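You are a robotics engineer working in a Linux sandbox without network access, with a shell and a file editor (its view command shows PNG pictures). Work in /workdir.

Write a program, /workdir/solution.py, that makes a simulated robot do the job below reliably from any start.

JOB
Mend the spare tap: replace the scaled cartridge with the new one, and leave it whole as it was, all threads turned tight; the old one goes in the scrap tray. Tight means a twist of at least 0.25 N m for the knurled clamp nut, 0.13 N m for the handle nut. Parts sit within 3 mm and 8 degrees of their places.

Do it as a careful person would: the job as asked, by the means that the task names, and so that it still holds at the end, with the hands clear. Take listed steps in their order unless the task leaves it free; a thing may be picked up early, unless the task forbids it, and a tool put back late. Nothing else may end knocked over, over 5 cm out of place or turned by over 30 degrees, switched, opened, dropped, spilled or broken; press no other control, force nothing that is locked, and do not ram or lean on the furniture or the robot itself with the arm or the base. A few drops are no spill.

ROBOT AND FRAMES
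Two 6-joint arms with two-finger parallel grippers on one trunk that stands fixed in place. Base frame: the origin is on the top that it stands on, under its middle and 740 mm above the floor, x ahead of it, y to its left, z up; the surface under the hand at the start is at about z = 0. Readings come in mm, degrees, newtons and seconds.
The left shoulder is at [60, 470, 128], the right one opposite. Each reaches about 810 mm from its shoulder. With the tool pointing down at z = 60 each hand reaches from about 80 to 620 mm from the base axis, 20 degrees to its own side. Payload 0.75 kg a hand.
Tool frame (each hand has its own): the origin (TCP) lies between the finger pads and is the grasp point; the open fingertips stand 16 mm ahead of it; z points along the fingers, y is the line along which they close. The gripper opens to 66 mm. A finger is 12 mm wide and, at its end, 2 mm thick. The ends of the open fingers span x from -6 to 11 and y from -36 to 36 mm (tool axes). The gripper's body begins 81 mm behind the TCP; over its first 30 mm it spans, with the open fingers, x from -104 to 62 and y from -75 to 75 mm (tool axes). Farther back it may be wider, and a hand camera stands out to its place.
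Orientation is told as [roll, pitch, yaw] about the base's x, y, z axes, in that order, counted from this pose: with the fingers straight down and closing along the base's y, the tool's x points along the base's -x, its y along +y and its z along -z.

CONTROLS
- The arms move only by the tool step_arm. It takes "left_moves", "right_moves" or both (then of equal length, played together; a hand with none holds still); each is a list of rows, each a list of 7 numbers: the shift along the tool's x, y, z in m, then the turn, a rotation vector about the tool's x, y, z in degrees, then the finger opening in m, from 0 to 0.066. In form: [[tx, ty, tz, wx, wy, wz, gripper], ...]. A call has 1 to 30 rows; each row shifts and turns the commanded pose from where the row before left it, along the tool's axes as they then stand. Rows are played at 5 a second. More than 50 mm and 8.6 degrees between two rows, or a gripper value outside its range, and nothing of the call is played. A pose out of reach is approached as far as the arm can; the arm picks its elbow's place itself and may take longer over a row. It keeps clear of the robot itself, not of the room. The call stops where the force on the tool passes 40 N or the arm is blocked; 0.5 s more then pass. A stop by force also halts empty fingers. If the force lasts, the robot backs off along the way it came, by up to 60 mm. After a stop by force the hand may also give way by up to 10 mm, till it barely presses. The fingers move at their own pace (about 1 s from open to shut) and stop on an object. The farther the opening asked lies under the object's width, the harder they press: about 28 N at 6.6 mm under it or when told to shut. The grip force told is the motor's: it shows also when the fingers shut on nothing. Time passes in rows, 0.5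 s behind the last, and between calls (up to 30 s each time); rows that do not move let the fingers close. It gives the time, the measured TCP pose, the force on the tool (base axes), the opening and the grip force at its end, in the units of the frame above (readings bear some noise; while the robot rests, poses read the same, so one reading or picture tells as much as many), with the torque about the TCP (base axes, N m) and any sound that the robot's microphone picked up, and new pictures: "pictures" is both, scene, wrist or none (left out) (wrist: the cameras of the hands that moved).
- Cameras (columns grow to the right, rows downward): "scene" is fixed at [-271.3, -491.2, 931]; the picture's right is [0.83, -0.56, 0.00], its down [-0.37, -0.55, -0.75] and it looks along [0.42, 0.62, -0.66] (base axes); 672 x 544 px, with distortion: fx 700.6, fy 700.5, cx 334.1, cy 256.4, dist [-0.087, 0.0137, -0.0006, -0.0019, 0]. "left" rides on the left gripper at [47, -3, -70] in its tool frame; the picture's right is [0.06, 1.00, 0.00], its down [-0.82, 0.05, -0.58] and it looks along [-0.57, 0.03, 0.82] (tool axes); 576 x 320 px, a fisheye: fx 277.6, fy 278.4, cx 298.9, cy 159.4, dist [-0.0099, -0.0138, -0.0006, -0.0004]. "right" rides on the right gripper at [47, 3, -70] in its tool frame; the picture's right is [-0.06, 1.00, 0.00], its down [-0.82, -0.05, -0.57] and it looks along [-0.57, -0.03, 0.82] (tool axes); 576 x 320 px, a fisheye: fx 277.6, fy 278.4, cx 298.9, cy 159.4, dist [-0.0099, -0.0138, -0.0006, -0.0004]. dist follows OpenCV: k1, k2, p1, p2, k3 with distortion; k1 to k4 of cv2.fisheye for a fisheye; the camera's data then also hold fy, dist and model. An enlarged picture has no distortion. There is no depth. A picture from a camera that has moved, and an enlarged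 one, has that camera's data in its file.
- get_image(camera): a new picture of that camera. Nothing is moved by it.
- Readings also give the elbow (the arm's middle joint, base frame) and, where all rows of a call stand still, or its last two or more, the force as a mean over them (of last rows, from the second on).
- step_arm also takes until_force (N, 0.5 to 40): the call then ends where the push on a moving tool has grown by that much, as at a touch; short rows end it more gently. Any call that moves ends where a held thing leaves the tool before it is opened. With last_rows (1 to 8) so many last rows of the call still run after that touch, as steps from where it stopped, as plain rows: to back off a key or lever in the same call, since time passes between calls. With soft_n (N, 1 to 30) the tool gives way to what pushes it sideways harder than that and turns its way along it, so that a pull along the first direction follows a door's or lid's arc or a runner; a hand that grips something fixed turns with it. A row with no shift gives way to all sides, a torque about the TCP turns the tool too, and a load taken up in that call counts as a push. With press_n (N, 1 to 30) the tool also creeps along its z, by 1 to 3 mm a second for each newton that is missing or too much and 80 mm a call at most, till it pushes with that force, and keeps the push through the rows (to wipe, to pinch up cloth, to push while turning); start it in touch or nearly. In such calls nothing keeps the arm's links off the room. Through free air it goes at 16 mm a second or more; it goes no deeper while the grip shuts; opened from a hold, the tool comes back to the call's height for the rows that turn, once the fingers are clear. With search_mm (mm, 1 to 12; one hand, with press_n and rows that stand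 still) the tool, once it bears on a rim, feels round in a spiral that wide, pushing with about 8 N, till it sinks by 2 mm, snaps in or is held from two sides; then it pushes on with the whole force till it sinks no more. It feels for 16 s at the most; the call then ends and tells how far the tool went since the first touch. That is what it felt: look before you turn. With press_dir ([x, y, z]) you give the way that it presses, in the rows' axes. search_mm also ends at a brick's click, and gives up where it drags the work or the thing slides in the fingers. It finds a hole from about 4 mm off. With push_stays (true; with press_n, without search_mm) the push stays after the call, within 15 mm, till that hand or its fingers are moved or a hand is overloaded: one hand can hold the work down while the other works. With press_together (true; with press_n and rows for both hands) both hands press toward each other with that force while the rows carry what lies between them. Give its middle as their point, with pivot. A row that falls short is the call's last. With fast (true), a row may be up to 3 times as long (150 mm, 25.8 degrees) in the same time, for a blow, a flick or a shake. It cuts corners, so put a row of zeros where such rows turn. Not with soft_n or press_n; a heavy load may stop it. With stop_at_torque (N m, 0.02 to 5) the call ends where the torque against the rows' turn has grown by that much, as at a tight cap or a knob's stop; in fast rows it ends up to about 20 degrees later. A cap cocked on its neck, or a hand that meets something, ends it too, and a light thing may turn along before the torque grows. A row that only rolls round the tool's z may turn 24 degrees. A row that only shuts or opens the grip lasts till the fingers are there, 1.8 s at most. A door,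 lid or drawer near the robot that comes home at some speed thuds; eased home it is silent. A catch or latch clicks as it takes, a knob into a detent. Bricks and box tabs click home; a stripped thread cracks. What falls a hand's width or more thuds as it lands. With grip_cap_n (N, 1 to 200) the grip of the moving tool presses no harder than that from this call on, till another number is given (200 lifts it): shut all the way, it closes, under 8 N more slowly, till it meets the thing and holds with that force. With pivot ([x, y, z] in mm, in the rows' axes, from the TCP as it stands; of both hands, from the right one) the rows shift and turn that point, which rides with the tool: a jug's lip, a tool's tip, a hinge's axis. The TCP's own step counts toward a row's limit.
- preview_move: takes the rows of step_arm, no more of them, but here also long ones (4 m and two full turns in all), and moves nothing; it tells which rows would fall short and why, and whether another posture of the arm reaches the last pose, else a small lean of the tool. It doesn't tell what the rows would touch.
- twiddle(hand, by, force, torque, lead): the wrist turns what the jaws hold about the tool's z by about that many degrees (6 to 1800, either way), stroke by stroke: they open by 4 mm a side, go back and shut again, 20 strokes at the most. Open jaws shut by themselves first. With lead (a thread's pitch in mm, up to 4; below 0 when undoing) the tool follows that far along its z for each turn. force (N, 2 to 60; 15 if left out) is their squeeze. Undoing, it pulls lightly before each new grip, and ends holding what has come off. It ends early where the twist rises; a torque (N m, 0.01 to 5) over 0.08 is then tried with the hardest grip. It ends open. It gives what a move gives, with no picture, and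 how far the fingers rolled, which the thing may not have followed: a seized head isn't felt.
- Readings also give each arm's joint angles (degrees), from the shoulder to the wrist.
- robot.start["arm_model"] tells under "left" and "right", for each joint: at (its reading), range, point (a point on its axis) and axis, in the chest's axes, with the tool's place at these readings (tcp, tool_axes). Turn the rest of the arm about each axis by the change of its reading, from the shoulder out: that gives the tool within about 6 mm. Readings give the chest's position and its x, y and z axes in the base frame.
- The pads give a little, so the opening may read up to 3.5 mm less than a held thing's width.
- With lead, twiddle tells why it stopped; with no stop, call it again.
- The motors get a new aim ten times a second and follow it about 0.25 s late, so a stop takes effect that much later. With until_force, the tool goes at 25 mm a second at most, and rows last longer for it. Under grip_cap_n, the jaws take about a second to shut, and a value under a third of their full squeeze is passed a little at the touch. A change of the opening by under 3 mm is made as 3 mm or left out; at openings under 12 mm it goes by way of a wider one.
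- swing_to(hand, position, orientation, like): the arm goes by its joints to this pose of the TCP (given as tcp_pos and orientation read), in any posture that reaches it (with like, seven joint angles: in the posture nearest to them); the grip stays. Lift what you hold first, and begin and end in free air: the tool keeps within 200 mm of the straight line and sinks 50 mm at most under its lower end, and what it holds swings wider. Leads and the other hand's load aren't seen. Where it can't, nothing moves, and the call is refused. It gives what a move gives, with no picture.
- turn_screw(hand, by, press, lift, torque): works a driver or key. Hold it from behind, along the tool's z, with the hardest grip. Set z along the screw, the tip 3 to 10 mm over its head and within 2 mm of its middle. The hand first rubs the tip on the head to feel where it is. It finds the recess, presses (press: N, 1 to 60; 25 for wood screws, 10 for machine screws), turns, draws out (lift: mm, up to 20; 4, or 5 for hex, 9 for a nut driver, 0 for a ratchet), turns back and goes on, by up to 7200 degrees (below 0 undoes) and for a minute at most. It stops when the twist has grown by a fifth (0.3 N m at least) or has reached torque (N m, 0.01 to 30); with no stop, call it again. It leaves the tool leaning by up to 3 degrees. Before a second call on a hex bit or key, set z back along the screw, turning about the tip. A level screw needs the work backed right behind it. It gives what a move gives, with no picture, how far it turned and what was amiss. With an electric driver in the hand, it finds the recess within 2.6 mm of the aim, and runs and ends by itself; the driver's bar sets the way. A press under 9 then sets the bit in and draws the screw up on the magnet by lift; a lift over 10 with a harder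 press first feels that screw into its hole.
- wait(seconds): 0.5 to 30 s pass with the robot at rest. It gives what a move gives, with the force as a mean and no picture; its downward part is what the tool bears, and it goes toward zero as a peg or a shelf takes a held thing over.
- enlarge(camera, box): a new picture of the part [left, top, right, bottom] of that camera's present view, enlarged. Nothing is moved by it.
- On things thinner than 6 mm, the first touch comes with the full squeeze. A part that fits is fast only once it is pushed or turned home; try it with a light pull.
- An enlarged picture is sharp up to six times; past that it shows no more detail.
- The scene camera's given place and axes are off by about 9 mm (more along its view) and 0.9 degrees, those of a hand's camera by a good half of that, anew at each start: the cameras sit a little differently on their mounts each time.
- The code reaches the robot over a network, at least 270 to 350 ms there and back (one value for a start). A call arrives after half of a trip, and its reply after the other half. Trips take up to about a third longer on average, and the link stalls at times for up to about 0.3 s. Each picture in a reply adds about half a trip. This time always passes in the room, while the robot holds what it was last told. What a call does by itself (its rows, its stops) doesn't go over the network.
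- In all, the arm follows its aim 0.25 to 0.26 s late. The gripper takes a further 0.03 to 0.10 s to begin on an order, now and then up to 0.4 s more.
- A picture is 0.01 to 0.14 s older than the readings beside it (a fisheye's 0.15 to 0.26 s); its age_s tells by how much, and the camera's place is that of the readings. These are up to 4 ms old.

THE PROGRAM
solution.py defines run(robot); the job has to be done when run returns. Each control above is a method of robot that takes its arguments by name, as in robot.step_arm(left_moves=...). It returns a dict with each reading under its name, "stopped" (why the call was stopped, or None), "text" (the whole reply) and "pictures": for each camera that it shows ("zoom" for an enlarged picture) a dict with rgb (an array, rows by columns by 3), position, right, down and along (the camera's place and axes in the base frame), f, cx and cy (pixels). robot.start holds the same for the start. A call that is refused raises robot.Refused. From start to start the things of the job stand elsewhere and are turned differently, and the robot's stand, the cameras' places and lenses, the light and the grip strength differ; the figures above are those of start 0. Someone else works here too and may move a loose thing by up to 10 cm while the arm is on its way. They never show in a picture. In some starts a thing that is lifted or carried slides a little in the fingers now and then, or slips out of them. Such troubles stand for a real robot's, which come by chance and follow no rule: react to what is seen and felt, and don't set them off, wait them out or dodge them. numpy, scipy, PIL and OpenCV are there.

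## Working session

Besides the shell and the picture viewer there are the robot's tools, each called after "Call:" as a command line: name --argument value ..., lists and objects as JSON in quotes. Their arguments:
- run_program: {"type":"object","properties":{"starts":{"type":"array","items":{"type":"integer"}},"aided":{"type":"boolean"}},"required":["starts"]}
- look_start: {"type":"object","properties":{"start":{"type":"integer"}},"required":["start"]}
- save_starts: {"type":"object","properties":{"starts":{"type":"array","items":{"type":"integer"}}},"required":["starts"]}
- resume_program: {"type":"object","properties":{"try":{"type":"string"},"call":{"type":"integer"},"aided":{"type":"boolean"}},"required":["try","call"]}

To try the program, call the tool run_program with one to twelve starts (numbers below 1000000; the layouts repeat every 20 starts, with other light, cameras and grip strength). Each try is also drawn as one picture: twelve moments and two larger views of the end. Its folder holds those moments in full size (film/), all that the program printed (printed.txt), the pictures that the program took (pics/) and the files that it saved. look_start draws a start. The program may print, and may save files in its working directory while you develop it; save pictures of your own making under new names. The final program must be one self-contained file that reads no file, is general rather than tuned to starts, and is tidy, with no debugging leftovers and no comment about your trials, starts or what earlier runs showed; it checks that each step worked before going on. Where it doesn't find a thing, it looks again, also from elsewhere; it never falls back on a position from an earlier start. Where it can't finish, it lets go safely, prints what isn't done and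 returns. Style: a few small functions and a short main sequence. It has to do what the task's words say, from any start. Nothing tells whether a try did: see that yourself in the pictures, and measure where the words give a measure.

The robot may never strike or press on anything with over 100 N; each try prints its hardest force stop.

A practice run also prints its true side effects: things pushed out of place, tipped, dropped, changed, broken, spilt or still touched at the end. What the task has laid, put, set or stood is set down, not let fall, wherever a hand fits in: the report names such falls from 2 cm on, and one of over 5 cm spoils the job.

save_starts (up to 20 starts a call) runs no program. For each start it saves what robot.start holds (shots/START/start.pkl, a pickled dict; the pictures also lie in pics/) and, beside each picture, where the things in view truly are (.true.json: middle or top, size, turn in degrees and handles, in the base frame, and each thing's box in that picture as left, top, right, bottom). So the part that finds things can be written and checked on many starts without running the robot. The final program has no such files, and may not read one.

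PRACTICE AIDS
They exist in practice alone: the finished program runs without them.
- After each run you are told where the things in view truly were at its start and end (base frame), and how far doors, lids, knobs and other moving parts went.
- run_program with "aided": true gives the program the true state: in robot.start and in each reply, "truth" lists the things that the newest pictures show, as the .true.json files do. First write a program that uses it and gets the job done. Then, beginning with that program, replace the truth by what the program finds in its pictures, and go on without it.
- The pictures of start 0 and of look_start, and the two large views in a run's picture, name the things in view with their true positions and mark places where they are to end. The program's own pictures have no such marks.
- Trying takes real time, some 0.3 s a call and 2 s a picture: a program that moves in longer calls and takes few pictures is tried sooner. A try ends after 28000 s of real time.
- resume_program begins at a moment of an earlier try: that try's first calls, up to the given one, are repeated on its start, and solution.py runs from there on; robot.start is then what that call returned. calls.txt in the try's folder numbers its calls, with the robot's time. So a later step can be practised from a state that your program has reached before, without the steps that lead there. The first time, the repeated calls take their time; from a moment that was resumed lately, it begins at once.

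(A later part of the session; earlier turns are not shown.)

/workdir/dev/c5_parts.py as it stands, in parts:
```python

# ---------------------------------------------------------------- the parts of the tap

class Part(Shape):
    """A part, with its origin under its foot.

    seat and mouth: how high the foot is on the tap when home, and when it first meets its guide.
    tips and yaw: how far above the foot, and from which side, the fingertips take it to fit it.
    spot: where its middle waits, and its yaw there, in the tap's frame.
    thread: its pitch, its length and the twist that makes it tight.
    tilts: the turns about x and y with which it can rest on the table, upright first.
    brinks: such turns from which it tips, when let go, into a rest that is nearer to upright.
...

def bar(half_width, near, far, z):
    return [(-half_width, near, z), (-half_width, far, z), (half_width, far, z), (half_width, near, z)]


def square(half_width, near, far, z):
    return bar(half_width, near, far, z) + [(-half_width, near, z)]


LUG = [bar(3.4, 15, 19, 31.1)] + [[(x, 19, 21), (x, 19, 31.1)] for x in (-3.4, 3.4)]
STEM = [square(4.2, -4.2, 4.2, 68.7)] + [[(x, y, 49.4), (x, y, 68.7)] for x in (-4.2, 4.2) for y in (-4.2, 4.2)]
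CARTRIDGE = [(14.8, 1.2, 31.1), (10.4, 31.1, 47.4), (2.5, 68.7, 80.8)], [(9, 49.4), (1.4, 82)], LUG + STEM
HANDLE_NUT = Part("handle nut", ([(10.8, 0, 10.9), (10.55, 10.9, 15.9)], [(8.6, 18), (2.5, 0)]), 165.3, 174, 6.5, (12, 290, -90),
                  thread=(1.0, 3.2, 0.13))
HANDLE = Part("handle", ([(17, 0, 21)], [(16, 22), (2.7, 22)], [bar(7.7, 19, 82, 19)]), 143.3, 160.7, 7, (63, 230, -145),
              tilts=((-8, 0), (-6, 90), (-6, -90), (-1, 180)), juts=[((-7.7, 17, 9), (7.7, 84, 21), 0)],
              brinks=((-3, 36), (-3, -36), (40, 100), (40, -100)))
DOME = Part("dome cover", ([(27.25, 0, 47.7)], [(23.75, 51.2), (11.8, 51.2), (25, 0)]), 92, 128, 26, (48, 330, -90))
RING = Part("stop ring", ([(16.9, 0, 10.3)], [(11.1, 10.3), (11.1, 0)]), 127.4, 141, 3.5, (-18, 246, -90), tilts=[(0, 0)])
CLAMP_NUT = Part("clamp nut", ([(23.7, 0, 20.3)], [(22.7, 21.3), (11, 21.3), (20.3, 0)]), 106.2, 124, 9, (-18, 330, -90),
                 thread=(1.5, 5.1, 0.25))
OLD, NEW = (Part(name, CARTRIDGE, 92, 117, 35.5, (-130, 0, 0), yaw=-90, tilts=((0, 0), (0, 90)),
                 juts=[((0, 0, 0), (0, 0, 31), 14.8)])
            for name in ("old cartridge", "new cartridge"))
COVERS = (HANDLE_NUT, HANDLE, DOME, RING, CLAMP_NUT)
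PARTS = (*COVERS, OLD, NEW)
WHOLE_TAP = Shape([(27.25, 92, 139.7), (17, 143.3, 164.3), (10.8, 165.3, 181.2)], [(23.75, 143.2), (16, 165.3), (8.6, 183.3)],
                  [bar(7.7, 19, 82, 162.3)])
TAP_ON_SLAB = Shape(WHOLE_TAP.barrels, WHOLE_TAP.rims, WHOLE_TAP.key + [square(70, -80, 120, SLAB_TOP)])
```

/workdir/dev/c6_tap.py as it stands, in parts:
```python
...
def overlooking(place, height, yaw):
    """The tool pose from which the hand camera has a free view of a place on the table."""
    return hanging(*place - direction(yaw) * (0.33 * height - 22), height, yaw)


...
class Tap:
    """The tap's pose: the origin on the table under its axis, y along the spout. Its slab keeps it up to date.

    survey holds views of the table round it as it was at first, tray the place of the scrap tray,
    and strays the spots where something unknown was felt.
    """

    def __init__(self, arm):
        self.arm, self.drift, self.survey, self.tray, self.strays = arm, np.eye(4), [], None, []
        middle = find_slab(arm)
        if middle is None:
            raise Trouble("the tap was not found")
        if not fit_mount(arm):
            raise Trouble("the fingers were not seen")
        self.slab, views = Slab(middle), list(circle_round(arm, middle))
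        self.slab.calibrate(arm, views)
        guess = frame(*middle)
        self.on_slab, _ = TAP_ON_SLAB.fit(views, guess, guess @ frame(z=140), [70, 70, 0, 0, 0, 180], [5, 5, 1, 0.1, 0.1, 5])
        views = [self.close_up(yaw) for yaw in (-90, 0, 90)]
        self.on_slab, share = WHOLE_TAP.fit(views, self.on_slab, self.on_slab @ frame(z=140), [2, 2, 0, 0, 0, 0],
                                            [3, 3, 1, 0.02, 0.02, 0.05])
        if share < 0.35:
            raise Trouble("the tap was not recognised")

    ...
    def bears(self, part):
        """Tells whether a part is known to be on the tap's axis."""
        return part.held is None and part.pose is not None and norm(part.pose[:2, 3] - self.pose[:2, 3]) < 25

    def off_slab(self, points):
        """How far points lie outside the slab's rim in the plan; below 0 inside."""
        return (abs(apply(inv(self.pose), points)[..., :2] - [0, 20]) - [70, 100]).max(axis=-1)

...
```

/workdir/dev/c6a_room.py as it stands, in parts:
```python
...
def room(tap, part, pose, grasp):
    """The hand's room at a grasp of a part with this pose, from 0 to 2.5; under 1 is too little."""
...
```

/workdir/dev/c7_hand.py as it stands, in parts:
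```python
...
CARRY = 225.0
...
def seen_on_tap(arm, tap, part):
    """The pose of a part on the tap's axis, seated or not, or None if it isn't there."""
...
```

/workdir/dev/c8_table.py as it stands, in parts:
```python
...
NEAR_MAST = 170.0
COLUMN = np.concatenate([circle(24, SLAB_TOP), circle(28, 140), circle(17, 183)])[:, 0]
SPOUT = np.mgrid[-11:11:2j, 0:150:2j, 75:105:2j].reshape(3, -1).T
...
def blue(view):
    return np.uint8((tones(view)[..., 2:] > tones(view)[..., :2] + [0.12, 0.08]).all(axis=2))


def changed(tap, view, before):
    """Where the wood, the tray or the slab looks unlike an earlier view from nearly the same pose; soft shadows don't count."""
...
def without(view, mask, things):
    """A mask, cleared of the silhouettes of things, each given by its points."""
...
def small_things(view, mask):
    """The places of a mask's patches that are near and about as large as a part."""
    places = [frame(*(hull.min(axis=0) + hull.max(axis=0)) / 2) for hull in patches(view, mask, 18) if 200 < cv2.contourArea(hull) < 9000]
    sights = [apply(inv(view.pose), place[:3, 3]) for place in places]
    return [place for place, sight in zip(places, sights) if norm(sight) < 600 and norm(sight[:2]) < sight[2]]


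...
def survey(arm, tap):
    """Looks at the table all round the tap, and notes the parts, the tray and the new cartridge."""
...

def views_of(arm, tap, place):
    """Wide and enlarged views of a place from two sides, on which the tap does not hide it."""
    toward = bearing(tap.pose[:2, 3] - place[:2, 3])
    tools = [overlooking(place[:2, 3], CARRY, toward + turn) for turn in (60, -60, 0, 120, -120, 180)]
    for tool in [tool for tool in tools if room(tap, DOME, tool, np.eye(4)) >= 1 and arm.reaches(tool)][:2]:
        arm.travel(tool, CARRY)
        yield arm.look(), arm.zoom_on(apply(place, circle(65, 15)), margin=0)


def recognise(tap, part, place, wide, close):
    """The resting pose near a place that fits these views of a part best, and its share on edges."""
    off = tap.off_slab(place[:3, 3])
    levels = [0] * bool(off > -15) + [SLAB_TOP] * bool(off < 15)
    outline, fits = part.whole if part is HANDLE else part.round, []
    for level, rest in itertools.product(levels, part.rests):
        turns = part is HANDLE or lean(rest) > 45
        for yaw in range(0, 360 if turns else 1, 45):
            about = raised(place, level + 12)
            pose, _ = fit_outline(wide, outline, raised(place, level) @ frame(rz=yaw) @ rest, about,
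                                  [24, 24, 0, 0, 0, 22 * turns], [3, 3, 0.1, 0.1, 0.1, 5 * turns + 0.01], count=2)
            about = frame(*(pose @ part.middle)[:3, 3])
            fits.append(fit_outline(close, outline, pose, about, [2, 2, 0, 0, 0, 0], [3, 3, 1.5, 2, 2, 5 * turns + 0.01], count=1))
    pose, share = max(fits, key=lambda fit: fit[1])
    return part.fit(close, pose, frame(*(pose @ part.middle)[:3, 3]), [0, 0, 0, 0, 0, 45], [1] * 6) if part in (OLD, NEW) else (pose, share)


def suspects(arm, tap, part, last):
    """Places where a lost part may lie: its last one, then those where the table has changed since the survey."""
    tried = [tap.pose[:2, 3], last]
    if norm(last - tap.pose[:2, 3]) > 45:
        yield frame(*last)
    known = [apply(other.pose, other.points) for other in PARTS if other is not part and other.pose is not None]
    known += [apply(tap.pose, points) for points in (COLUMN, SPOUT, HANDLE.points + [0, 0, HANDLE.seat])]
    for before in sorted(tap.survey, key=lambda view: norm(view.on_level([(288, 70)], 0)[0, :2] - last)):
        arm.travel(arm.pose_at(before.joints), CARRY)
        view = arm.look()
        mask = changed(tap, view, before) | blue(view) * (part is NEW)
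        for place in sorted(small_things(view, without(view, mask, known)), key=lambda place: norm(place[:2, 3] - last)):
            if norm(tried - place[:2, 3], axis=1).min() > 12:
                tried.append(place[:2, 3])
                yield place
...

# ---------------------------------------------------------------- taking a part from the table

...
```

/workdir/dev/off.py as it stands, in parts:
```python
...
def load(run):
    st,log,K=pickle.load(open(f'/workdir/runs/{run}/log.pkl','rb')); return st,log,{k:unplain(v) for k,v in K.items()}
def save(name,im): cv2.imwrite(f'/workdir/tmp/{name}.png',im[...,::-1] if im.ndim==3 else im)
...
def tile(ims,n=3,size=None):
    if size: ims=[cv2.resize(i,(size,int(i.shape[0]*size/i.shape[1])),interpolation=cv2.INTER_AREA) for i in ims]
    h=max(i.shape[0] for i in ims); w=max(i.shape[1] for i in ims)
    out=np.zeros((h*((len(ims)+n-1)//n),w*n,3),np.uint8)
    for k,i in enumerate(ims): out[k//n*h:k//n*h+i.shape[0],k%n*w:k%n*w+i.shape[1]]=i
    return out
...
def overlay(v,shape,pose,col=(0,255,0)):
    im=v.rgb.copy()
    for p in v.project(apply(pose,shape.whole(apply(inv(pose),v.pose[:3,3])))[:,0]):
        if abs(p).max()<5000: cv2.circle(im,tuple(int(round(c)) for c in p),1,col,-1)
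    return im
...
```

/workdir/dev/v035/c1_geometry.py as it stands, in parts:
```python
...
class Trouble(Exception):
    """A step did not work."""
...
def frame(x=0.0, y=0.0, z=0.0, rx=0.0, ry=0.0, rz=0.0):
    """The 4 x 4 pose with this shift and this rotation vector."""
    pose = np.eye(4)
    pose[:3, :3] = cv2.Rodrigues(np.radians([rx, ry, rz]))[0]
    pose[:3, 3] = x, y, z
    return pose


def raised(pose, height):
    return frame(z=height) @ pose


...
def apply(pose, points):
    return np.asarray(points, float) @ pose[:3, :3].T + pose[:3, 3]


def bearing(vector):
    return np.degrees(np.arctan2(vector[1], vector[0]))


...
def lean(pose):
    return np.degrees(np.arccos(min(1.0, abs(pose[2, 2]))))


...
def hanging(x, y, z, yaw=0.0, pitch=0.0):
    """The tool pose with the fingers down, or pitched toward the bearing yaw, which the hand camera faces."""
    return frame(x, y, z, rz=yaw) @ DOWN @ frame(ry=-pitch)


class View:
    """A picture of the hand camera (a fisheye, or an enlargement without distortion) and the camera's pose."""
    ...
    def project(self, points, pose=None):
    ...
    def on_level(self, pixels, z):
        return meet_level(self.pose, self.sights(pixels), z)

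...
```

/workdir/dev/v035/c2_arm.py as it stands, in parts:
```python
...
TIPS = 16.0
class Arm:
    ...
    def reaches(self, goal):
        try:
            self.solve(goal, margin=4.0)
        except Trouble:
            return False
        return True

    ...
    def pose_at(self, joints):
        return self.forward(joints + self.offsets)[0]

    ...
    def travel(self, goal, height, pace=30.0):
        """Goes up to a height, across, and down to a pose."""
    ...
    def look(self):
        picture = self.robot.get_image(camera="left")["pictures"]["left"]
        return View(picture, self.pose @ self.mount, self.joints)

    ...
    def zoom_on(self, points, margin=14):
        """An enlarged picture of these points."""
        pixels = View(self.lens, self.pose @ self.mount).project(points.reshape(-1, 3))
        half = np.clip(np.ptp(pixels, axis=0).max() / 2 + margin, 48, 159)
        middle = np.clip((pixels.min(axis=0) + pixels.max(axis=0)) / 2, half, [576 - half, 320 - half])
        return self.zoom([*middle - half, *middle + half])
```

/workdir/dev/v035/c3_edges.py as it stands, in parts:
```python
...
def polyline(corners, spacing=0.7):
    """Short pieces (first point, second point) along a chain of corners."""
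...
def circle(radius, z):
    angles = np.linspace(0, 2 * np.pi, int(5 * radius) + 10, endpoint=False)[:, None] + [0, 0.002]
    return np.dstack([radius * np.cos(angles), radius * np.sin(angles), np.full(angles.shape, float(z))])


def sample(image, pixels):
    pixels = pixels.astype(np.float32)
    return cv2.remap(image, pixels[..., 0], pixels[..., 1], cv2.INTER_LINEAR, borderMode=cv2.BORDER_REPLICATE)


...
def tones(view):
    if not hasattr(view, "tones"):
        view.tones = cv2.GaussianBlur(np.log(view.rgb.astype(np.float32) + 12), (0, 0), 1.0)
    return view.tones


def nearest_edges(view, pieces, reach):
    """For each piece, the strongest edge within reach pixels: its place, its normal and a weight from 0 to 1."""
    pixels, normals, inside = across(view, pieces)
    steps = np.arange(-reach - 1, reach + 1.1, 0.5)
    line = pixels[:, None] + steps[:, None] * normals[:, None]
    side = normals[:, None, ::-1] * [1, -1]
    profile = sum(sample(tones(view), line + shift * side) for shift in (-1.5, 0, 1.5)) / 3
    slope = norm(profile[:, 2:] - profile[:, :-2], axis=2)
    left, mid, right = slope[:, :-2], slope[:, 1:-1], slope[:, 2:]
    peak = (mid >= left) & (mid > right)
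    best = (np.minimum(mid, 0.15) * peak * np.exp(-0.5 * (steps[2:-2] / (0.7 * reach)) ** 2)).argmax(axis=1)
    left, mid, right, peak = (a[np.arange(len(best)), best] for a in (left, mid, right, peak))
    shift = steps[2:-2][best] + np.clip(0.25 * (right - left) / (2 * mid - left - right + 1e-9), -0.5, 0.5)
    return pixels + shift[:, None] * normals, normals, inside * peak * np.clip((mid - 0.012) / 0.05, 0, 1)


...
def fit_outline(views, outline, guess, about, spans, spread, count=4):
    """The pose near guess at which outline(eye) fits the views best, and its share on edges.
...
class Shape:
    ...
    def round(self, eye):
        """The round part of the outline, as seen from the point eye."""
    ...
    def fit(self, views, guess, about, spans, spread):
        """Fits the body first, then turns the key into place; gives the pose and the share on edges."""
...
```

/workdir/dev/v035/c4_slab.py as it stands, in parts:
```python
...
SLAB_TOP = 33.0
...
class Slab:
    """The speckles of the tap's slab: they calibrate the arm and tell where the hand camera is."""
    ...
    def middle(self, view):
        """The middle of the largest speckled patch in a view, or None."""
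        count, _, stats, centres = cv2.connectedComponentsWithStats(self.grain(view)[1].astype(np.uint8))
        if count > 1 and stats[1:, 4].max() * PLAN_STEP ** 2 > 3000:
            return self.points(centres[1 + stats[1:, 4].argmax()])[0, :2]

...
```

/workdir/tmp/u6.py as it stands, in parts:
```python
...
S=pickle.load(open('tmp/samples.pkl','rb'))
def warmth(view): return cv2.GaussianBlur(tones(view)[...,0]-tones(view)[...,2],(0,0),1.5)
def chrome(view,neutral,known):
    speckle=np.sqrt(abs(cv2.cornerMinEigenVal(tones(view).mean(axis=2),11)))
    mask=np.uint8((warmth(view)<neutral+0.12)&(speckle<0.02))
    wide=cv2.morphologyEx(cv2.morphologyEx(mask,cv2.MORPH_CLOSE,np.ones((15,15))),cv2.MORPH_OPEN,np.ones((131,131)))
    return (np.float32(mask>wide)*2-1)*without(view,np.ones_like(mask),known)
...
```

View /workdir/tmp/a.png

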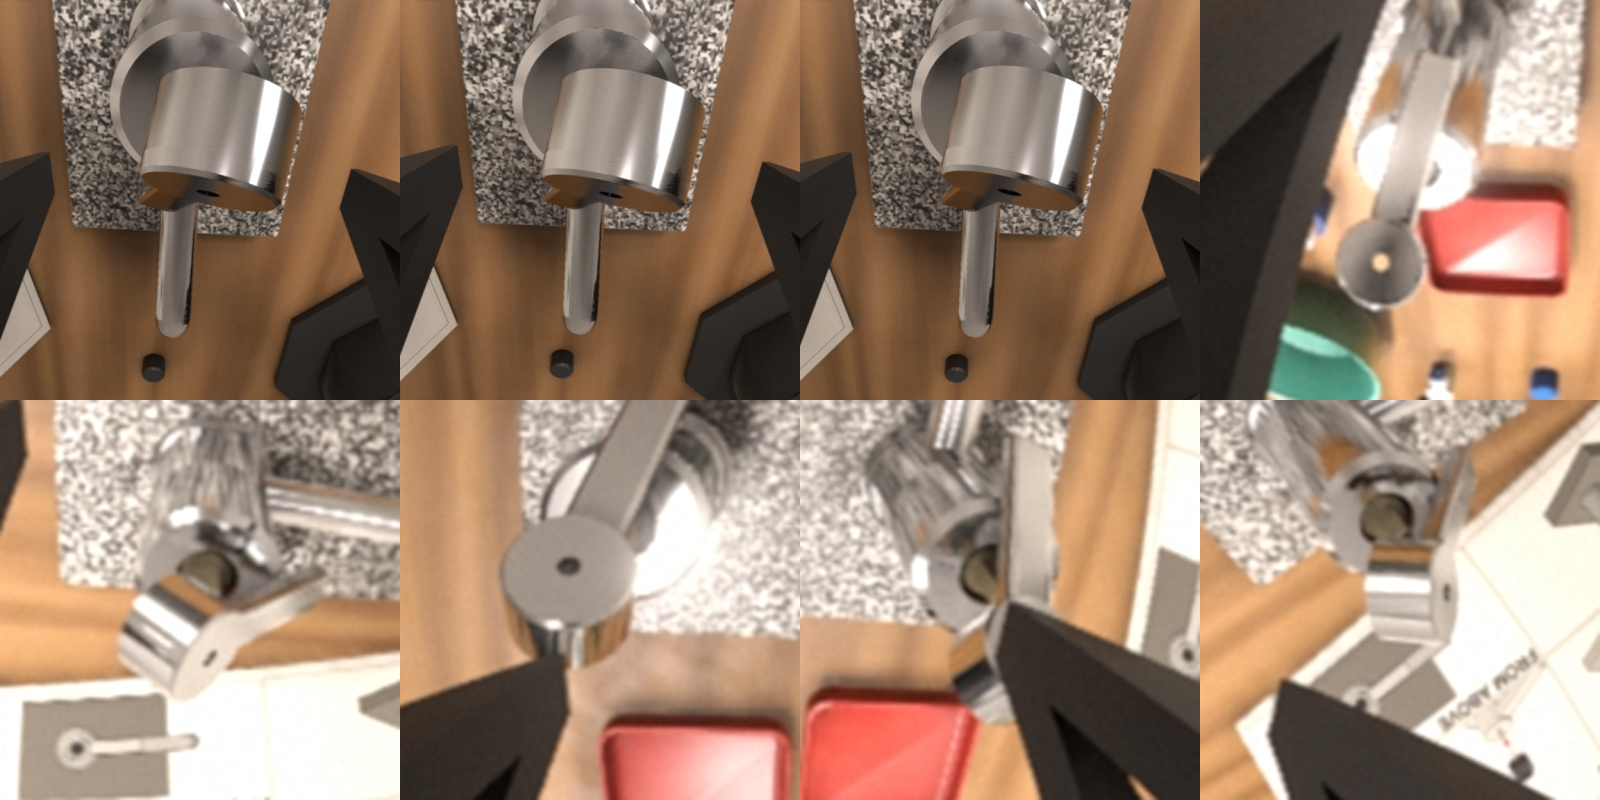

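```bash
cd /workdir; mkdir -p dev/v036; cp dev/c[0-9]*_*.py dev/v036/; cat > tmp/ed1.py <<'E'
import re
def sub(f,a,b,n=1):
    s=open(f).read(); assert s.count(a)>=1,(f,a); assert n!=1 or s.count(a)==1,(f,a,s.count(a)); open(f,'w').write(s.replace(a,b))
def between(f,a,b,new):
    s=open(f).read(); i=s.index(a); j=s.index(b,i) if b else len(s); open(f,'w').write(s[:i]+new+s[j:])
E
cat > tmp/ed2.py <<'E'
exec(open('tmp/ed1.py').read())
f='dev/c5_parts.py'
between(f,'class Part(Shape):','LUG = ','''def bar(half_width, near, far, z):
    return [(-half_width, near, z), (-half_width, far, z), (half_width, far, z), (half_width, near, z)]


def square(half_width, near, far, z):
    return bar(half_width, near, far, z) + [(-half_width, near, z)]


class Part(Shape):
    """A part, with its origin under its foot.

    seat and mouth: how high the foot is on the tap when home, and when it first meets its guide.
    tips and yaw: how far above the foot, and from which side, the fingertips take it to fit it.
    spot: where its middle waits, and its yaw there if that matters, in the tap's frame.
    thread: its pitch, its length and the twist that makes it tight.
    tilts: the turns about x and y with which it can rest on the table, upright first.
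    brinks: such turns from which it tips, when let go, into a rest that is nearer to upright.
    juts: blocks round what stands out beyond the barrel that is grasped.
    pose is where it was last known to be, and held its pose in the tool's frame while it is in the fingers.
    """

    askew = 0.17    # how far the line between the fingers may be off the level when it is taken or set down

    def __init__(self, name, shape, seat, mouth, tips, spot, yaw=90, thread=None, tilts=((0, 0), (0, 90), (0, 180)), brinks=(), juts=()):
        super().__init__(*shape)
        self.name, self.seat, self.mouth, self.tips, self.spot, self.thread = name, seat, mouth, tips, spot, thread
        self.width = self.girth = 2 * max(radius for radius, foot, top in self.barrels if foot < tips < top)
        self.loose = thread[1] if thread else 0
        self.grasp = hanging(0, 0, tips + TIPS, yaw)
        self.juts, self.blocks = list(juts), [((0, 0, 0), (0, 0, top + 2), radius) for radius, _, top in self.barrels] + list(juts)
        self.points = np.concatenate([self.round(np.array([0, 0, 900])), circle(self.radius, 0), *map(polyline, self.key)])[:, 0]
        self.middle = frame(*(self.points.min(axis=0) + self.points.max(axis=0)) / 2)
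        self.over = self.middle @ frame(ry=180) @ inv(self.middle)
        self.rests, self.brinks = ([self.lying(*tilt) for tilt in group] for group in (tilts, brinks))
        self.pose = self.held = None

    def lying(self, rx, ry):
        """The pose, so turned, in which the part touches the table with its middle over the origin."""
        pose = frame(rx=rx) @ frame(ry=ry) @ inv(self.middle)
        return raised(pose, -apply(pose, self.points)[:, 2].min())

    def span(self, grasp):
        """How wide the part is between the fingers: they take its barrel or its two faces."""
        return self.height if abs(grasp[2, 1]) > 0.5 else self.girth

    def leaning(self, yaw, pitch):
        """A grasp with the fingers leaning from the part's axis toward the bearing yaw."""
        return hanging(0, 0, self.tips + 3, yaw, pitch) @ frame(x=-3 * abs(np.sin(np.radians(pitch))), z=3 - TIPS)

    def turned(self, pose, grasp, turns):
        """The pairs (pose, grasp) in which a grasp is turned about the part's axis; a round part has no yaw of its own."""
        return [(pose, frame(rz=turn) @ grasp) if self.key else (pose @ frame(rz=turn), grasp) for turn in turns]

    def ways(self, pose):
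        """All pairs (pose, grasp) by which the part might be taken."""
        return [way for pitch in PITCHES for way in self.turned(pose, self.leaning(0, pitch), ALL_ROUND)]

    def allows(self, tool):
        """Tells whether a tool pose points down enough to take the part or set it down."""
        return tool[2, 2] < -0.55 and abs(tool[2, 1]) < self.askew

    def betters(self, pose, grasp):
        """The rests and brinks, nearer to upright than this pose, in which the part can be set down from this grasp."""
        return [rest for rest in (self.rests[0], *self.brinks, *self.rests[1:])
                if (rest is self.rests[0] or rest[2, 2] > pose[2, 2] + 0.3) and self.allows(rest @ grasp)]


class Handle(Part):
    """The handle. Its lever is in the way of the fingers when it lies on its side: it is then taken by its hub's two faces."""

    askew = 0.8

    def ways(self, pose):
        return super().ways(pose) + [(pose, frame(z=self.height / 2, ry=side) @ hanging(0, 0, 0, yaw, pitch) @ frame(z=-5 - TIPS))
                                     for side in (90, -90) for yaw in (90, -90) for pitch in (0, 25, -25)]

    def keyed(self, eye):
        """The outline of the lever's face that is turned to the eye; from below, of the hub's socket too."""
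        if abs(eye[0]) > abs(eye[2]):
            return polyline([(7 * np.sign(eye[0]), y, z) for y, z in ((18, 11.5), (84, 11.5), (84, 18.3), (18, 18.3))])
        return super().keyed(eye) if eye[2] > 0 else np.r_[polyline(bar(8, 18, 83.7, 10.3)), polyline(square(4.6, -4.6, 4.6, 0))]

    def skin(self):
        """Evenly spread points of the surface, from the middle, and their normals."""
        pairs = [(rim + (0, 0, z), rim / 17) for rim in circle(17, 0)[::4, 0] for z in (4, 11, 18)]
        for side in (-1, 1):
            pairs += [((x, y, 11 + 11 * side), (0, 0, side)) for x, y in np.mgrid[-13.5:14:5.4, -13.5:14:5.4].T.reshape(-1, 2) if x * x + y * y < 256]
            pairs += [((x, y, 15 + 4.5 * side), (0, 0, side)) for x in (-5, 0, 5) for y in range(21, 84, 6)]
            pairs += [((7.7 * side, y, z), (side, 0, 0)) for z in (13, 17) for y in range(21, 84, 6)]
        points, normals = np.array(pairs, float).transpose(1, 0, 2)
        return points - self.middle[:3, 3], normals


''')
sub(f,"# ---------------------------------------------------------------- the parts of the tap\n\n","""# ---------------------------------------------------------------- the parts of the tap

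ALL_ROUND = range(0, 360, 15)
PITCHES = (0, 15, -15, 25, -25, 35, -35, 50, -40, 70, -70, 90, -90, 115, -110, 140, -130, 160, -155, 180)


""")
sub(f,'''HANDLE = Part("handle", ([(17, 0, 21)], [(16, 22), (2.7, 22)], [bar(7.7, 19, 82, 19)]), 143.3, 160.7, 7, (63, 230, -145),
              tilts=((-8, 0), (-6, 90), (-6, -90), (-1, 180)), juts=[((-7.7, 17, 9), (7.7, 84, 21), 0)],
              brinks=((-3, 36), (-3, -36), (40, 100), (40, -100)))''','''HANDLE = Handle("handle", ([(17, 0, 21)], [(16, 22), (2.7, 22)], [bar(7.7, 19, 82, 19)]), 143.3, 160.7, 7, (-205, 0),
                tilts=((-8, 0), (-6, 90), (-6, -90), (-2, 180)), juts=[((-7.7, 17, 9), (7.7, 84, 21), 0)],
                brinks=((-3, 36), (-3, -36), (40, 100), (40, -100)))''')
sub(f,"106.2, 124, 9, (-18, 330, -90),","106.2, 124, 9, (-120, 30),")
sub(f,"35.5, (-130, 0, 0), yaw","35.5, (-130, -45, 0), yaw")
f='dev/c6_tap.py'
sub(f,'''        guess = frame(*middle)
''','''        speckles = self.slab.points(list(self.slab.patches))
        self.grey = np.median([sample(warmth(view), view.project(speckles[None])) for view in views])
        guess = frame(*middle)
''')
sub(f,'''    survey holds views of the table round it as it was at first, tray the place of the scrap tray,
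    and strays the spots where something unknown was felt.''','''    survey holds views of the table round it as it was at first, tray the place of the scrap tray,
    strays the spots where something unknown was felt, and grey the warmth that colourless things have in the pictures.''')
sub(f,'''        """Tells whether a part is known to be on the tap's axis."""
        return part.held is None and part.pose is not None and norm(part.pose[:2, 3] - self.pose[:2, 3]) < 25''','''        """Tells whether a part is known to be upright on the tap's axis."""
        return part.held is None and part.pose is not None and norm((part.pose - self.pose)[:2, 3]) < 12 and part.pose[2, 2] > 0.95''')
f='dev/c3_edges.py'
sub(f,'''def nearest_edges(''','''def warmth(view):
    return cv2.GaussianBlur(tones(view)[..., 0] - tones(view)[..., 2], (0, 0), 1.5)


def nearest_edges(''')
f='dev/c8_table.py'
between(f,'def views_of(','# ---------------------------------------------------------------- taking a part','''def views_of(arm, tap, place):
    """Wide and enlarged views of a place from two sides, on which the tap does not hide it."""
    toward = bearing(tap.pose[:2, 3] - place[:2, 3])
    tools = [raised(overlooking(place[:2, 3], CARRY, toward + turn), place[2, 3]) for turn in (60, -60, 0, 120, -120, 180)]
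    for tool in [tool for tool in tools if room(tap, DOME, tool, np.eye(4)) >= 1 and arm.reaches(tool)][:2]:
        arm.travel(tool, tool[2, 3])
        yield arm.look(), arm.zoom_on(apply(place, circle(70, 15)), margin=0)


def known_things(tap, but):
    """Points round the tap and round each part whose place is known, but for one."""
    return [apply(part.pose, part.points) for part in PARTS if part is not but and part.pose is not None] + [apply(tap.pose, BODY), apply(tap.pose, SPOUT)]


def chrome(tap, view, known):
    """1 where a picture is smooth and grey, like chrome that mirrors the ceiling, else -1; 0 on known and on large grey things."""
    speckled = cv2.cornerMinEigenVal(tones(view).mean(axis=2), 11) > 0.0004
    grey = np.uint8((warmth(view) < tap.grey + 0.12) & ~speckled)
    large = cv2.morphologyEx(cv2.morphologyEx(grey, cv2.MORPH_CLOSE, np.ones((15, 15))), cv2.MORPH_OPEN, np.ones((131, 131)))
    return (2 * np.float32(grey) - 1) * without(view, 1 - large, known)


def shine(views, masks, turns, places):
    """For many poses of the handle, how much of what would mirror the ceiling lies on the masks."""
    points, normals = (vectors @ turns.as_matrix().transpose(0, 2, 1) for vectors in HANDLE.skin())
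    total = 0
    for view, mask in zip(views, masks):
        rays = (places - view.pose[:3, 3]) / norm(places - view.pose[:3, 3], axis=1, keepdims=True)
        facing = np.maximum(0, -(normals * rays[:, None]).sum(axis=2))
        total += (sample(mask, view.project(points + places[:, None])) * facing * (rays[:, 2:] + 2 * facing * normals[..., 2] > 0.1)).sum(axis=1)
    return total / len(views)


def handle_guesses(tap, place, views):
    """The handle can lie or hang anyhow: a swarm of poses climbs onto the chrome in the views; gives the best few."""
    masks = [np.pad(chrome(tap, view, known_things(tap, HANDLE))[1:-1, 1:-1], 1) for view in views]
    chance = np.random.default_rng(0)
    turns = Rotation.from_euler("ZXY", chance.uniform(-1, 1, (6000, 3)) * [180, 55, 180], degrees=True)
    places = place[:3, 3] + chance.uniform([-25, -25, 10], [25, 25, 50], (6000, 3))
    for size in np.geomspace(6, 0.5, 8):
        blurred = [cv2.GaussianBlur(mask, (0, 0), 2 * size + 2) for mask in masks]
        scores = shine(views, blurred, turns, places)
        for _ in range(int(24 / size ** 0.7)):
            swing, roll, shift = chance.normal(0, size, (3, *places.shape)) * [[[0.025] * 3], [[0, 0.07, 0]], [[0.7, 0.7, 1.4]]]
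            tried = Rotation.from_rotvec(swing) * turns * Rotation.from_rotvec(roll)
            found = shine(views, blurred, tried, places + shift)
            better = found > scores
            turns[better], places[better], scores[better] = tried[better], (places + shift)[better], found[better]
        best = np.argsort(-scores)[:max(6, len(scores) // 3)]
        turns, places = turns[best], places[best]
    poses = [frame(*place, *turn.as_rotvec(degrees=True)) @ inv(HANDLE.middle) for place, turn in zip(places, turns)]
    return [pose @ over for pose, score in zip(poses, scores[best]) if score > 6 for over in (np.eye(4), HANDLE.over)]


def resting_guesses(tap, part, place, views):
    """For each of a part's rests, on the table or the slab, the poses near a place that fit the views best."""
    off = tap.off_slab(place[:3, 3])
    for level, rest in itertools.product([0] * bool(off > -15) + [SLAB_TOP] * bool(off < 15), part.rests):
        turns = lean(rest) > 45
        for yaw in range(0, 360 if turns else 1, 45):
            yield fit_outline(views, part.round, raised(place, level) @ frame(rz=yaw) @ rest, raised(place, level + 12),
                              [24, 24, 0, 0, 0, 22 * turns], [3, 3, 0.1, 0.1, 0.1, 5 * turns + 0.01], count=2)[0]


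def recognise(tap, part, place, wide, close):
    """The pose near a place that fits these views of a part best, and its share on edges."""
    def refined(pose, outline, spans, spread):
        return fit_outline(close, outline, pose, frame(*(pose @ part.middle)[:3, 3]), spans, spread, count=1)
    if part is HANDLE:
        fits = [refined(pose, part.whole, [1, 1, 8, 0, 0, 0], [3, 3, 5, 5, 5, 5]) for pose in handle_guesses(tap, place, close)]
    else:
        fits = [refined(pose, part.round, [2, 2, 0, 0, 0, 0], [3, 3, 1.5, 2, 2, 5]) for pose in resting_guesses(tap, part, place, wide)]
    pose, share = max(fits, key=lambda fit: fit[1], default=(None, 0))
    return part.fit(close, pose, frame(*(pose @ part.middle)[:3, 3]), [0, 0, 0, 0, 0, 45], [1] * 6) if part in (OLD, NEW) else (pose, share)


def suspects(arm, tap, part, last):
    """Places where a lost part may be: near its last one, then where the table has changed since the survey."""
    tried = [tap.pose[:2, 3], last]
    if part is HANDLE and norm(last - tap.pose[:2, 3]) < 100:
        yield tap.pose @ frame(y=15, z=130)
    if norm(last - tap.pose[:2, 3]) > 45:
        yield frame(*last)
    known = known_things(tap, part) + [apply(tap.pose @ frame(z=other.seat), other.points) for other in (DOME, HANDLE, HANDLE_NUT)]
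    for before in sorted(tap.survey, key=lambda view: norm(view.on_level([(288, 70)], 0)[0, :2] - last)):
        arm.travel(arm.pose_at(before.joints), CARRY)
        view = arm.look()
        mask = changed(tap, view, before) | blue(view) * (part is NEW)
        for place in sorted(small_things(view, without(view, mask, known)), key=lambda place: norm(place[:2, 3] - last)):
            if norm(tried - place[:2, 3], axis=1).min() > 12:
                tried.append(place[:2, 3])
                yield place


def search(arm, tap, part):
    """The pose of a part that has fallen or been moved: on the tap, or anywhere round it. Speckles make a fit less sure."""
    last, best = (tap.pose if part.pose is None else part.pose @ part.middle)[:2, 3], (None, 0.42)
    pose = seen_on_tap(arm, tap, part) if part.pose is not None and norm(last - tap.pose[:2, 3]) < 100 else None
    if pose is not None:
        return pose
    for place in suspects(arm, tap, part, last):
        views = list(views_of(arm, tap, place))
        pose, share = recognise(tap, part, place, *zip(*views)) if views else (None, 0)
        if share > (0.6 if tap.off_slab(place[:3, 3]) < 40 else 0.45):
            return pose
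        best = max(best, (pose, share), key=lambda fit: fit[1])
    if best[0] is None:
        raise Trouble(f"the {part.name} was not found")
    return best[0]


''')
sub(f,"COLUMN = np.concatenate([circle(24, SLAB_TOP), circle(28, 140), circle(17, 183)])[:, 0]","BODY = np.r_[circle(26, SLAB_TOP), circle(24, 117)][:, 0]")
E
python3 tmp/ed2.py; cat > tmp/u10.py <<'E'
exec(open('/workdir/dev/off.py').read())
import pickle,time
S=pickle.load(open('tmp/samples.pkl','rb'))
TAPS={}
def tapof(run,T):
    if run not in TAPS:
        s=pickle.load(open(f'runs/{run}/state_cal.pkl','rb')); tap=Tap.__new__(Tap); tap.slab=Slab.__new__(Slab); tap.slab.__dict__.update(s['slab'])
        V=[View(*v[1:]) for v in s['tap'][2]]; sp=tap.slab.points(list(tap.slab.patches))
        tap.grey=np.median([sample(warmth(v),v.project(sp[None])) for v in V[5:7]+V[8:9]]); tap.drift=np.eye(4); TAPS[run]=tap; print(run,'grey',tap.grey)
    tap=TAPS[run]; tap.on_slab=T
    for p in PARTS: p.pose=None
    for p in (DOME,OLD): p.pose=T@frame(z=p.seat)
    return tap
def show(T,pose):
    if pose is None: return None
    p=inv(T)@pose; return '%s %s'%((p@HANDLE.middle)[:3,3].round(),Rotation.from_matrix(p[:3,:3]).as_euler('ZXY',degrees=True).round())
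_sh=shine; LAST=[0]
def shine(*a):
    r=_sh(*a); LAST[0]=r.max(); return r
if __name__=='__main__':
  ks=[int(a) for a in sys.argv[1:]] or [k for k,s in enumerate(S) if s[2]=='handle' and k<372]
  for k in ks:
    s=S[k]; tap=tapof(s[0],s[3]); t=time.time()
    pose,share=recognise(tap,HANDLE,s[4],[View(*v) for v in s[5]],[View(*v) for v in s[6]])
    print(k,(inv(s[3])@s[4])[:2,3].round(),'R%.0f'%LAST[0],'%.2f'%share,show(s[3],pose),'%.0fs'%(time.time()-t),flush=True)
E
timeout 560 python3 tmp/u10.py > tmp/u10.txt 2>&1; grep -v "0.00 None" tmp/u10.txt | tail -70; grep -c "0.00 None" tmp/u10.txt
```

```text
034_start16 grey 0.0031821178
0 [ 33. 270.] R48 0.59 [ 37. 259.   9.] [-99.  -1. 172.] 5s
034_start7 grey 0.07636003
21 [132. 136.] R49 0.61 [136. 133.  10.] [-4. -8. -1.] 5s
034_start8 grey 0.1564425
57 [-47.  68.] R21 0.60 [-56.  62.  49.] [-161.   -6.  -93.] 5s
59 [-26.  24.] R7 0.46 [-43.  20.  24.] [ 30. -30. -51.] 5s
66 [  35. -115.] R11 0.23 [  61. -116.   47.] [ 27.  51. -85.] 5s
68 [ 132. -151.] R20 0.08 [ 173. -150.   70.] [-162.  -30. -154.] 5s
69 [213. -86.] R36 0.14 [ 201. -126.   28.] [  6. -19. 179.] 5s
76 [-55.  62.] R19 0.52 [-58.  64.  47.] [-159.    1.  -94.] 5s
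035_start34 grey 0.13222855
176 [-197.  -29.] R32 0.62 [-205.  -33.   14.] [112.  -3. -90.] 5s
036_start24 grey 0.11157458
242 [ 60. 103.] R43 0.72 [ 56. 126.  33.] [-25. -36.  -5.] 5s
243 [ 55. 129.] R44 0.68 [ 55. 125.  33.] [-26. -36.  -7.] 5s
244 [13. 67.] R18 0.16 [ 48. 112.  31.] [-61. -12. -12.] 5s
248 [146. -75.] R41 0.08 [208. -43.  40.] [ 106.  -23. -159.] 5s
249 [13. 67.] R16 0.28 [48. 90. 23.] [-156.  -68. -133.] 6s
250 [ 52. 120.] R44 0.69 [ 55. 125.  34.] [-25. -37.  -4.] 6s
251 [ 57. 137.] R44 0.62 [ 55. 126.  32.] [-26. -33.  -6.] 5s
252 [58. 75.] R17 0.33 [54. 88. 29.] [-149.  -59.   75.] 5s
256 [146. -75.] R34 0.16 [189. -43.   4.] [ 166.   -1. -161.] 5s
257 [13. 64.] R15 0.21 [40. 91. 29.] [168. -38.  -7.] 6s
258 [ 52. 120.] R43 0.65 [ 55. 125.  32.] [-25. -37.  -2.] 5s
259 [ 57. 137.] R45 0.67 [ 55. 125.  33.] [-26. -36.  -7.] 5s
262 [147. -75.] R42 0.16 [210. -37.  65.] [-82.  30.  -9.] 5s
263 [13. 69.] R14 0.30 [ 24. 107.  25.] [ 81. -56. -74.] 5s
264 [ 52. 120.] R43 0.69 [ 55. 125.  34.] [-26. -35.  -6.] 5s
265 [ 57. 137.] R43 0.61 [ 54. 124.  32.] [-26. -37.  -5.] 5s
036_start30 grey 0.12736833
272 [41. 79.] R49 0.63 [44. 75. 42.] [-2. -9.  0.] 5s
273 [24. 53.] R50 0.60 [45. 76. 43.] [-3. -7. -2.] 5s
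274 [44. 76.] R48 0.58 [45. 76. 41.] [-3. -5. -7.] 5s
275 [44. 76.] R48 0.63 [44. 75. 42.] [-3. -9.  7.] 5s
276 [45. 76.] R49 0.68 [44. 75. 42.] [-3. -8. -0.] 5s
277 [45. 75.] R48 0.63 [44. 76. 43.] [-3. -7.  1.] 5s
278 [44. 76.] R48 0.62 [45. 75. 41.] [-3. -9.  2.] 5s
279 [ 44. 107.] R48 0.47 [44. 75. 43.] [ -1. -11.   2.] 6s
280 [22. 45.] R48 0.61 [45. 75. 43.] [-3. -8.  0.] 6s
036_start33 grey 0.07491224
321 [ 63. 232.] R8 0.11 [ 18. 265.  38.] [-179.   55.  -99.] 6s
322 [ 15. 277.] R50 0.68 [ 23. 311.  11.] [-19.  -4. 180.] 6s
323 [ 10. 322.] R55 0.60 [ 23. 317. -11.] [ -20.    8. -176.] 3s
324 [ 23. 309.] R49 0.62 [ 23. 311.  11.] [-19.  -4. 179.] 5s
325 [  8. 321.] R55 0.86 [ 22. 311.  10.] [ -19.   -3. -179.] 3s
326 [ 23. 309.] R49 0.66 [ 23. 311.  12.] [ -20.   -4. -179.] 6s
327 [ 23. 310.] R48 0.72 [ 23. 311.  13.] [ -19.   -4. -179.] 5s
328 [ 10. 312.] R49 0.66 [ 23. 310.  12.] [-19.  -4. 180.] 5s
329 [-12. 284.] R46 0.67 [ 22. 312.  15.] [ -18.   -1. -180.] 5s
331 [ 23. 310.] R49 0.70 [ 23. 310.  12.] [-19.  -4. 180.] 5s
332 [ 24. 311.] R49 0.66 [ 23. 311.  12.] [ -19.   -4. -179.] 6s
036_start34 grey 0.1336594
354 [ -80. -254.] R21 0.17 [-124. -286.   62.] [ -78.   44. -133.] 5s
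355 [117. -41.] R24 0.31 [162. -38. -14.] [  10.    3. -149.] 5s
358 [ -78. -248.] R43 0.07 [-108. -296.   92.] [-150.  -17.  -75.] 5s
359 [116. -37.] R17 0.29 [165. -34.  13.] [-171.   -7.   95.] 5s
362 [ -79. -248.] R35 0.07 [-116. -270.   67.] [ -83.  -64. -122.] 5s
363 [118. -37.] R17 0.28 [163. -50. -18.] [-173.  -10.   86.] 5s
366 [ -79. -252.] R41 0.05 [-121. -279.   30.] [ -79.  -50. -125.] 6s
367 [117. -40.] R25 0.21 [164. -28. -10.] [  10.    9. -160.] 6s
368 [ 82. 177.] R21 0.22 [131. 148. -15.] [22. 16. 93.] 5s
369 [122. 323.] R8 0.05 [152. 269.  25.] [ -3. -51.  70.] 5s
29
```

```bash
cd /workdir; sed -i 's/polyline(square(4.6, -4.6, 4.6, 0))\]/polyline(square(4.6, -4.6, 4.6, 0), 0.2)]/' dev/c5_parts.py; cat > tmp/u11.py <<'E'
__name__='x'; exec(open('tmp/u10.py').read())
ims=[]
for k in (0,21,57,76,176,242,272,324):
    s=S[k]; tap=tapof(s[0],s[3]); V=[View(*v) for v in s[6]]
    G=handle_guesses(tap,s[4],V); out=[]
    for pose in G:
        f=fit_outline(V,HANDLE.whole,pose,frame(*(pose@HANDLE.middle)[:3,3]),[1,1,8,0,0,0],[3,3,5,5,5,5],count=1)
        g=fit_outline(V,HANDLE.whole,f[0],frame(*(f[0]@HANDLE.middle)[:3,3]),[0]*6,[3,3,5,5,5,5],count=1)
        out.append((f[1],g[1],g[0]))
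    print(k,' '.join('%d:%.2f>%.2f'%(Rotation.from_matrix(p[:3,:3]).as_euler('ZXY',degrees=True)[2],a,b) for a,b,p in out))
    if k==0:
        best=max([o for o in out if o[2][2,2]>0],key=lambda o:o[1])
        ims+=[overlay(v,HANDLE,best[2]) for v in V]+[np.uint8(np.dstack([chrome(tap,v,[])*100+120]*3)) for v in V]
# hooked sample on wide views
st,log,K=load('036_start34'); s=S[354]; tap=tapof(s[0],s[3]); T=s[3]
W=[v for v,b in K['changed']][:10]; place=T@frame(y=15,z=130)
W=[v for v in W if 0<v.project(place[:3,3])[0]<576 and 0<v.project(place[:3,3])[1]<320]
print([(inv(T)@v.pose)[:3,3].round() for v in W])
for pair in itertools.combinations(range(min(4,len(W))),2):
    V=[W[i] for i in pair]
    for known in (1,0):
        kt=known_things
        if not known: known_things=lambda *a:[]
        pose,share=recognise(tap,HANDLE,place,V,V); known_things=kt
        print(pair,known,'R%.0f'%LAST[0],'%.2f'%share,show(T,pose))
save('a',tile(ims,4,400))
E
rm -f tmp/a.png; python3 tmp/u11.py
```

```text
034_start16 grey 0.0031821178
0 173:0.38>0.38 -2:0.57>0.59 -179:0.36>0.35 0:0.54>0.57 161:0.34>0.33 -15:0.55>0.56 172:0.48>0.47 -3:0.50>0.62 163:0.35>0.36 -13:0.54>0.57 -10:0.42>0.43 167:0.36>0.35
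034_start7 grey 0.07636003
21 178:0.42>0.43 0:0.53>0.56 -1:0.61>0.61 179:0.34>0.34 -178:0.33>0.32 1:0.49>0.51 177:0.39>0.39 -3:0.59>0.59 -177:0.33>0.31 -1:0.47>0.51 -176:0.33>0.35 -3:0.55>0.59
034_start8 grey 0.1564425
57 -93:0.60>0.61 87:0.48>0.47 -98:0.58>0.58 82:0.41>0.44 -121:0.40>0.41 56:0.25>0.26 -124:0.37>0.39 55:0.24>0.23 117:0.42>0.40 -64:0.37>0.40 -73:0.43>0.43 106:0.43>0.42
76 -92:0.52>0.54 87:0.40>0.41 114:0.48>0.46 -62:0.44>0.43 97:0.50>0.49 -85:0.48>0.47 120:0.41>0.43 -60:0.37>0.38 -81:0.43>0.43 102:0.44>0.46 126:0.44>0.44 -52:0.36>0.37
035_start34 grey 0.13222855
176 -89:0.55>0.59 91:0.54>0.57 -98:0.51>0.50 86:0.46>0.51 -90:0.62>0.62 90:0.45>0.53 -84:0.43>0.44 95:0.42>0.43 -83:0.39>0.40 95:0.51>0.51 -107:0.42>0.43 69:0.27>0.27
036_start24 grey 0.11157458
242 -1:0.66>0.66 -178:0.33>0.34 175:0.33>0.33 0:0.43>0.43 0:0.62>0.61 -179:0.32>0.37 176:0.39>0.39 -4:0.72>0.72 -179:0.39>0.41 -4:0.65>0.72 175:0.42>0.41 -7:0.54>0.59
036_start30 grey 0.12736833
272 0:0.59>0.61 -176:0.30>0.29 4:0.53>0.55 -172:0.41>0.41 0:0.60>0.60 175:0.39>0.41 0:0.63>0.63 177:0.44>0.44 6:0.50>0.56 -172:0.40>0.40 178:0.37>0.38 0:0.54>0.60
036_start33 grey 0.07491224
324 -179:0.61>0.61 0:0.28>0.27 -179:0.59>0.60 2:0.37>0.38 -179:0.60>0.64 2:0.35>0.35 -179:0.62>0.62 -9:0.38>0.39 -179:0.59>0.61 0:0.35>0.34 -179:0.62>0.64 -7:0.37>0.37
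036_start34 grey 0.1336594
[array([ 62., 198., 350.]), array([-123.,   -3.,  363.]), array([ 42.,  47., 353.]), array([-87.,  89., 354.]), array([-160.,  -12.,  363.]), array([-73., 281., 356.])]
(0, 1) 1 R32 0.36 [-52.  17. 208.] [-36. -55.  -4.]
(0, 1) 0 R37 0.38 [-50.  17. 207.] [-28. -38.  -1.]
(0, 2) 1 R32 0.18 [-49.  22. 219.] [-31. -56.  -0.]
(0, 2) 0 R32 0.15 [-53.  15. 228.] [ -32.  -57. -179.]
(0, 3) 1 R32 0.43 [-46.  25. 196.] [161.  52. 168.]
(0, 3) 0 R32 0.29 [-63.   5. 185.] [152.  52. 178.]
(1, 2) 1 R27 0.22 [ 47.  10. 189.] [-157.   -9.   41.]
(1, 2) 0 R28 0.21 [ 27.   1. 206.] [-161.   13.   40.]
(1, 3) 1 R44 0.19 [ 48. -18. 228.] [158.   8.  52.]
(1, 3) 0 R49 0.14 [ 38.  -8. 246.] [-12.  -7. -53.]
(2, 3) 1 R28 0.24 [ 38. -10. 226.] [ 81. -47.  19.]
(2, 3) 0 R28 0.23 [ 28.  -4. 229.] [ 80. -43.  22.]
```

View /workdir/tmp/a.png

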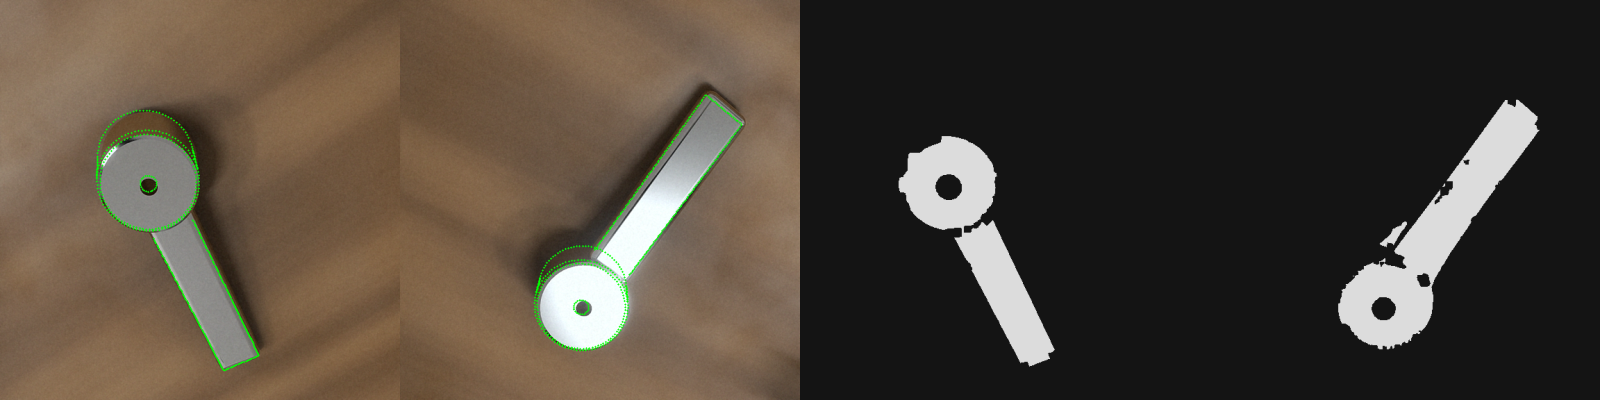

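```bash
cd /workdir; cat > tmp/u12.py <<'E'
__name__='x'; exec(open('tmp/u10.py').read())
st,log,K=load('036_start34'); s=S[354]; tap=tapof(s[0],s[3]); T=s[3]
W=[v for v,b in K['changed']][:10]; place=T@frame(y=15,z=130)
W=[v for v in W if 0<v.project(place[:3,3])[0]<576 and 0<v.project(place[:3,3])[1]<320]
def virt(v,c):
    q=apply(inv(v.pose),c); f=3.7*q[2]; L=dict(f=f,cx=288-f*q[0]/q[2],cy=288-f*q[1]/q[2])
    u,w=np.meshgrid(np.arange(576),np.arange(576)); P=apply(v.pose,np.dstack([(u-L['cx'])/f,(w-L['cy'])/f,np.ones(u.shape)])*100)
    px=v.project(P).astype(np.float32); L['rgb']=cv2.remap(v.rgb,px[...,0],px[...,1],cv2.INTER_CUBIC); return View(L,v.pose)
W=[virt(v,apply(place,[0,0,25])) for v in W]
ims=[v.rgb for v in W]+[np.uint8(np.dstack([chrome(tap,v,known_things(tap,HANDLE))*100+120]*3)) for v in W]
for pair in ((0,2),(0,3),(0,5),(2,3),(1,3),(3,5),(0,1)):
    V=[W[i] for i in pair]
    for known in (1,0):
        kt=known_things
        if not known: known_things=lambda *a:[]
        pose,share=recognise(tap,HANDLE,place,V,V); known_things=kt
        print(pair,known,'R%.0f'%LAST[0],'%.2f'%share,show(T,pose))
save('a',tile(ims,6,300))
E
rm -f tmp/a.png; python3 tmp/u12.py
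```

```text
036_start34 grey 0.1336594
(0, 2) 1 R20 0.16 [ 24.   9. 148.] [120.  42.  31.]
(0, 2) 0 R43 0.14 [  0.  23. 116.] [-15. -36.  -2.]
(0, 3) 1 R21 0.26 [  0.  10. 159.] [-17. -42.  -6.]
(0, 3) 0 R42 0.23 [  3.   8. 158.] [-13. -48.  -3.]
(0, 5) 1 R23 0.20 [  1.  12. 163.] [-19. -52.  -3.]
(0, 5) 0 R50 0.27 [  1.  11. 161.] [-16. -52.  -3.]
(2, 3) 1 R22 0.16 [ 17. -14. 169.] [ 32. -37. 157.]
(2, 3) 0 R29 0.22 [  1.   6. 160.] [-14. -49.  -6.]
(1, 3) 1 R34 0.08 [ 21. -43. 199.] [-174.   43.   30.]
(1, 3) 0 R34 0.18 [-8. 41. 92.] [-14. -15. -19.]
(3, 5) 1 R27 0.22 [ 10.   3. 155.] [-10. -44. -25.]
(3, 5) 0 R47 0.23 [  4.   7. 157.] [-13. -49.  -4.]
(0, 1) 1 R17 0.18 [ 19.   6. 130.] [ 117.   48. -169.]
(0, 1) 0 R38 0.17 [ -4.  13. 106.] [-14. -47.  19.]
```

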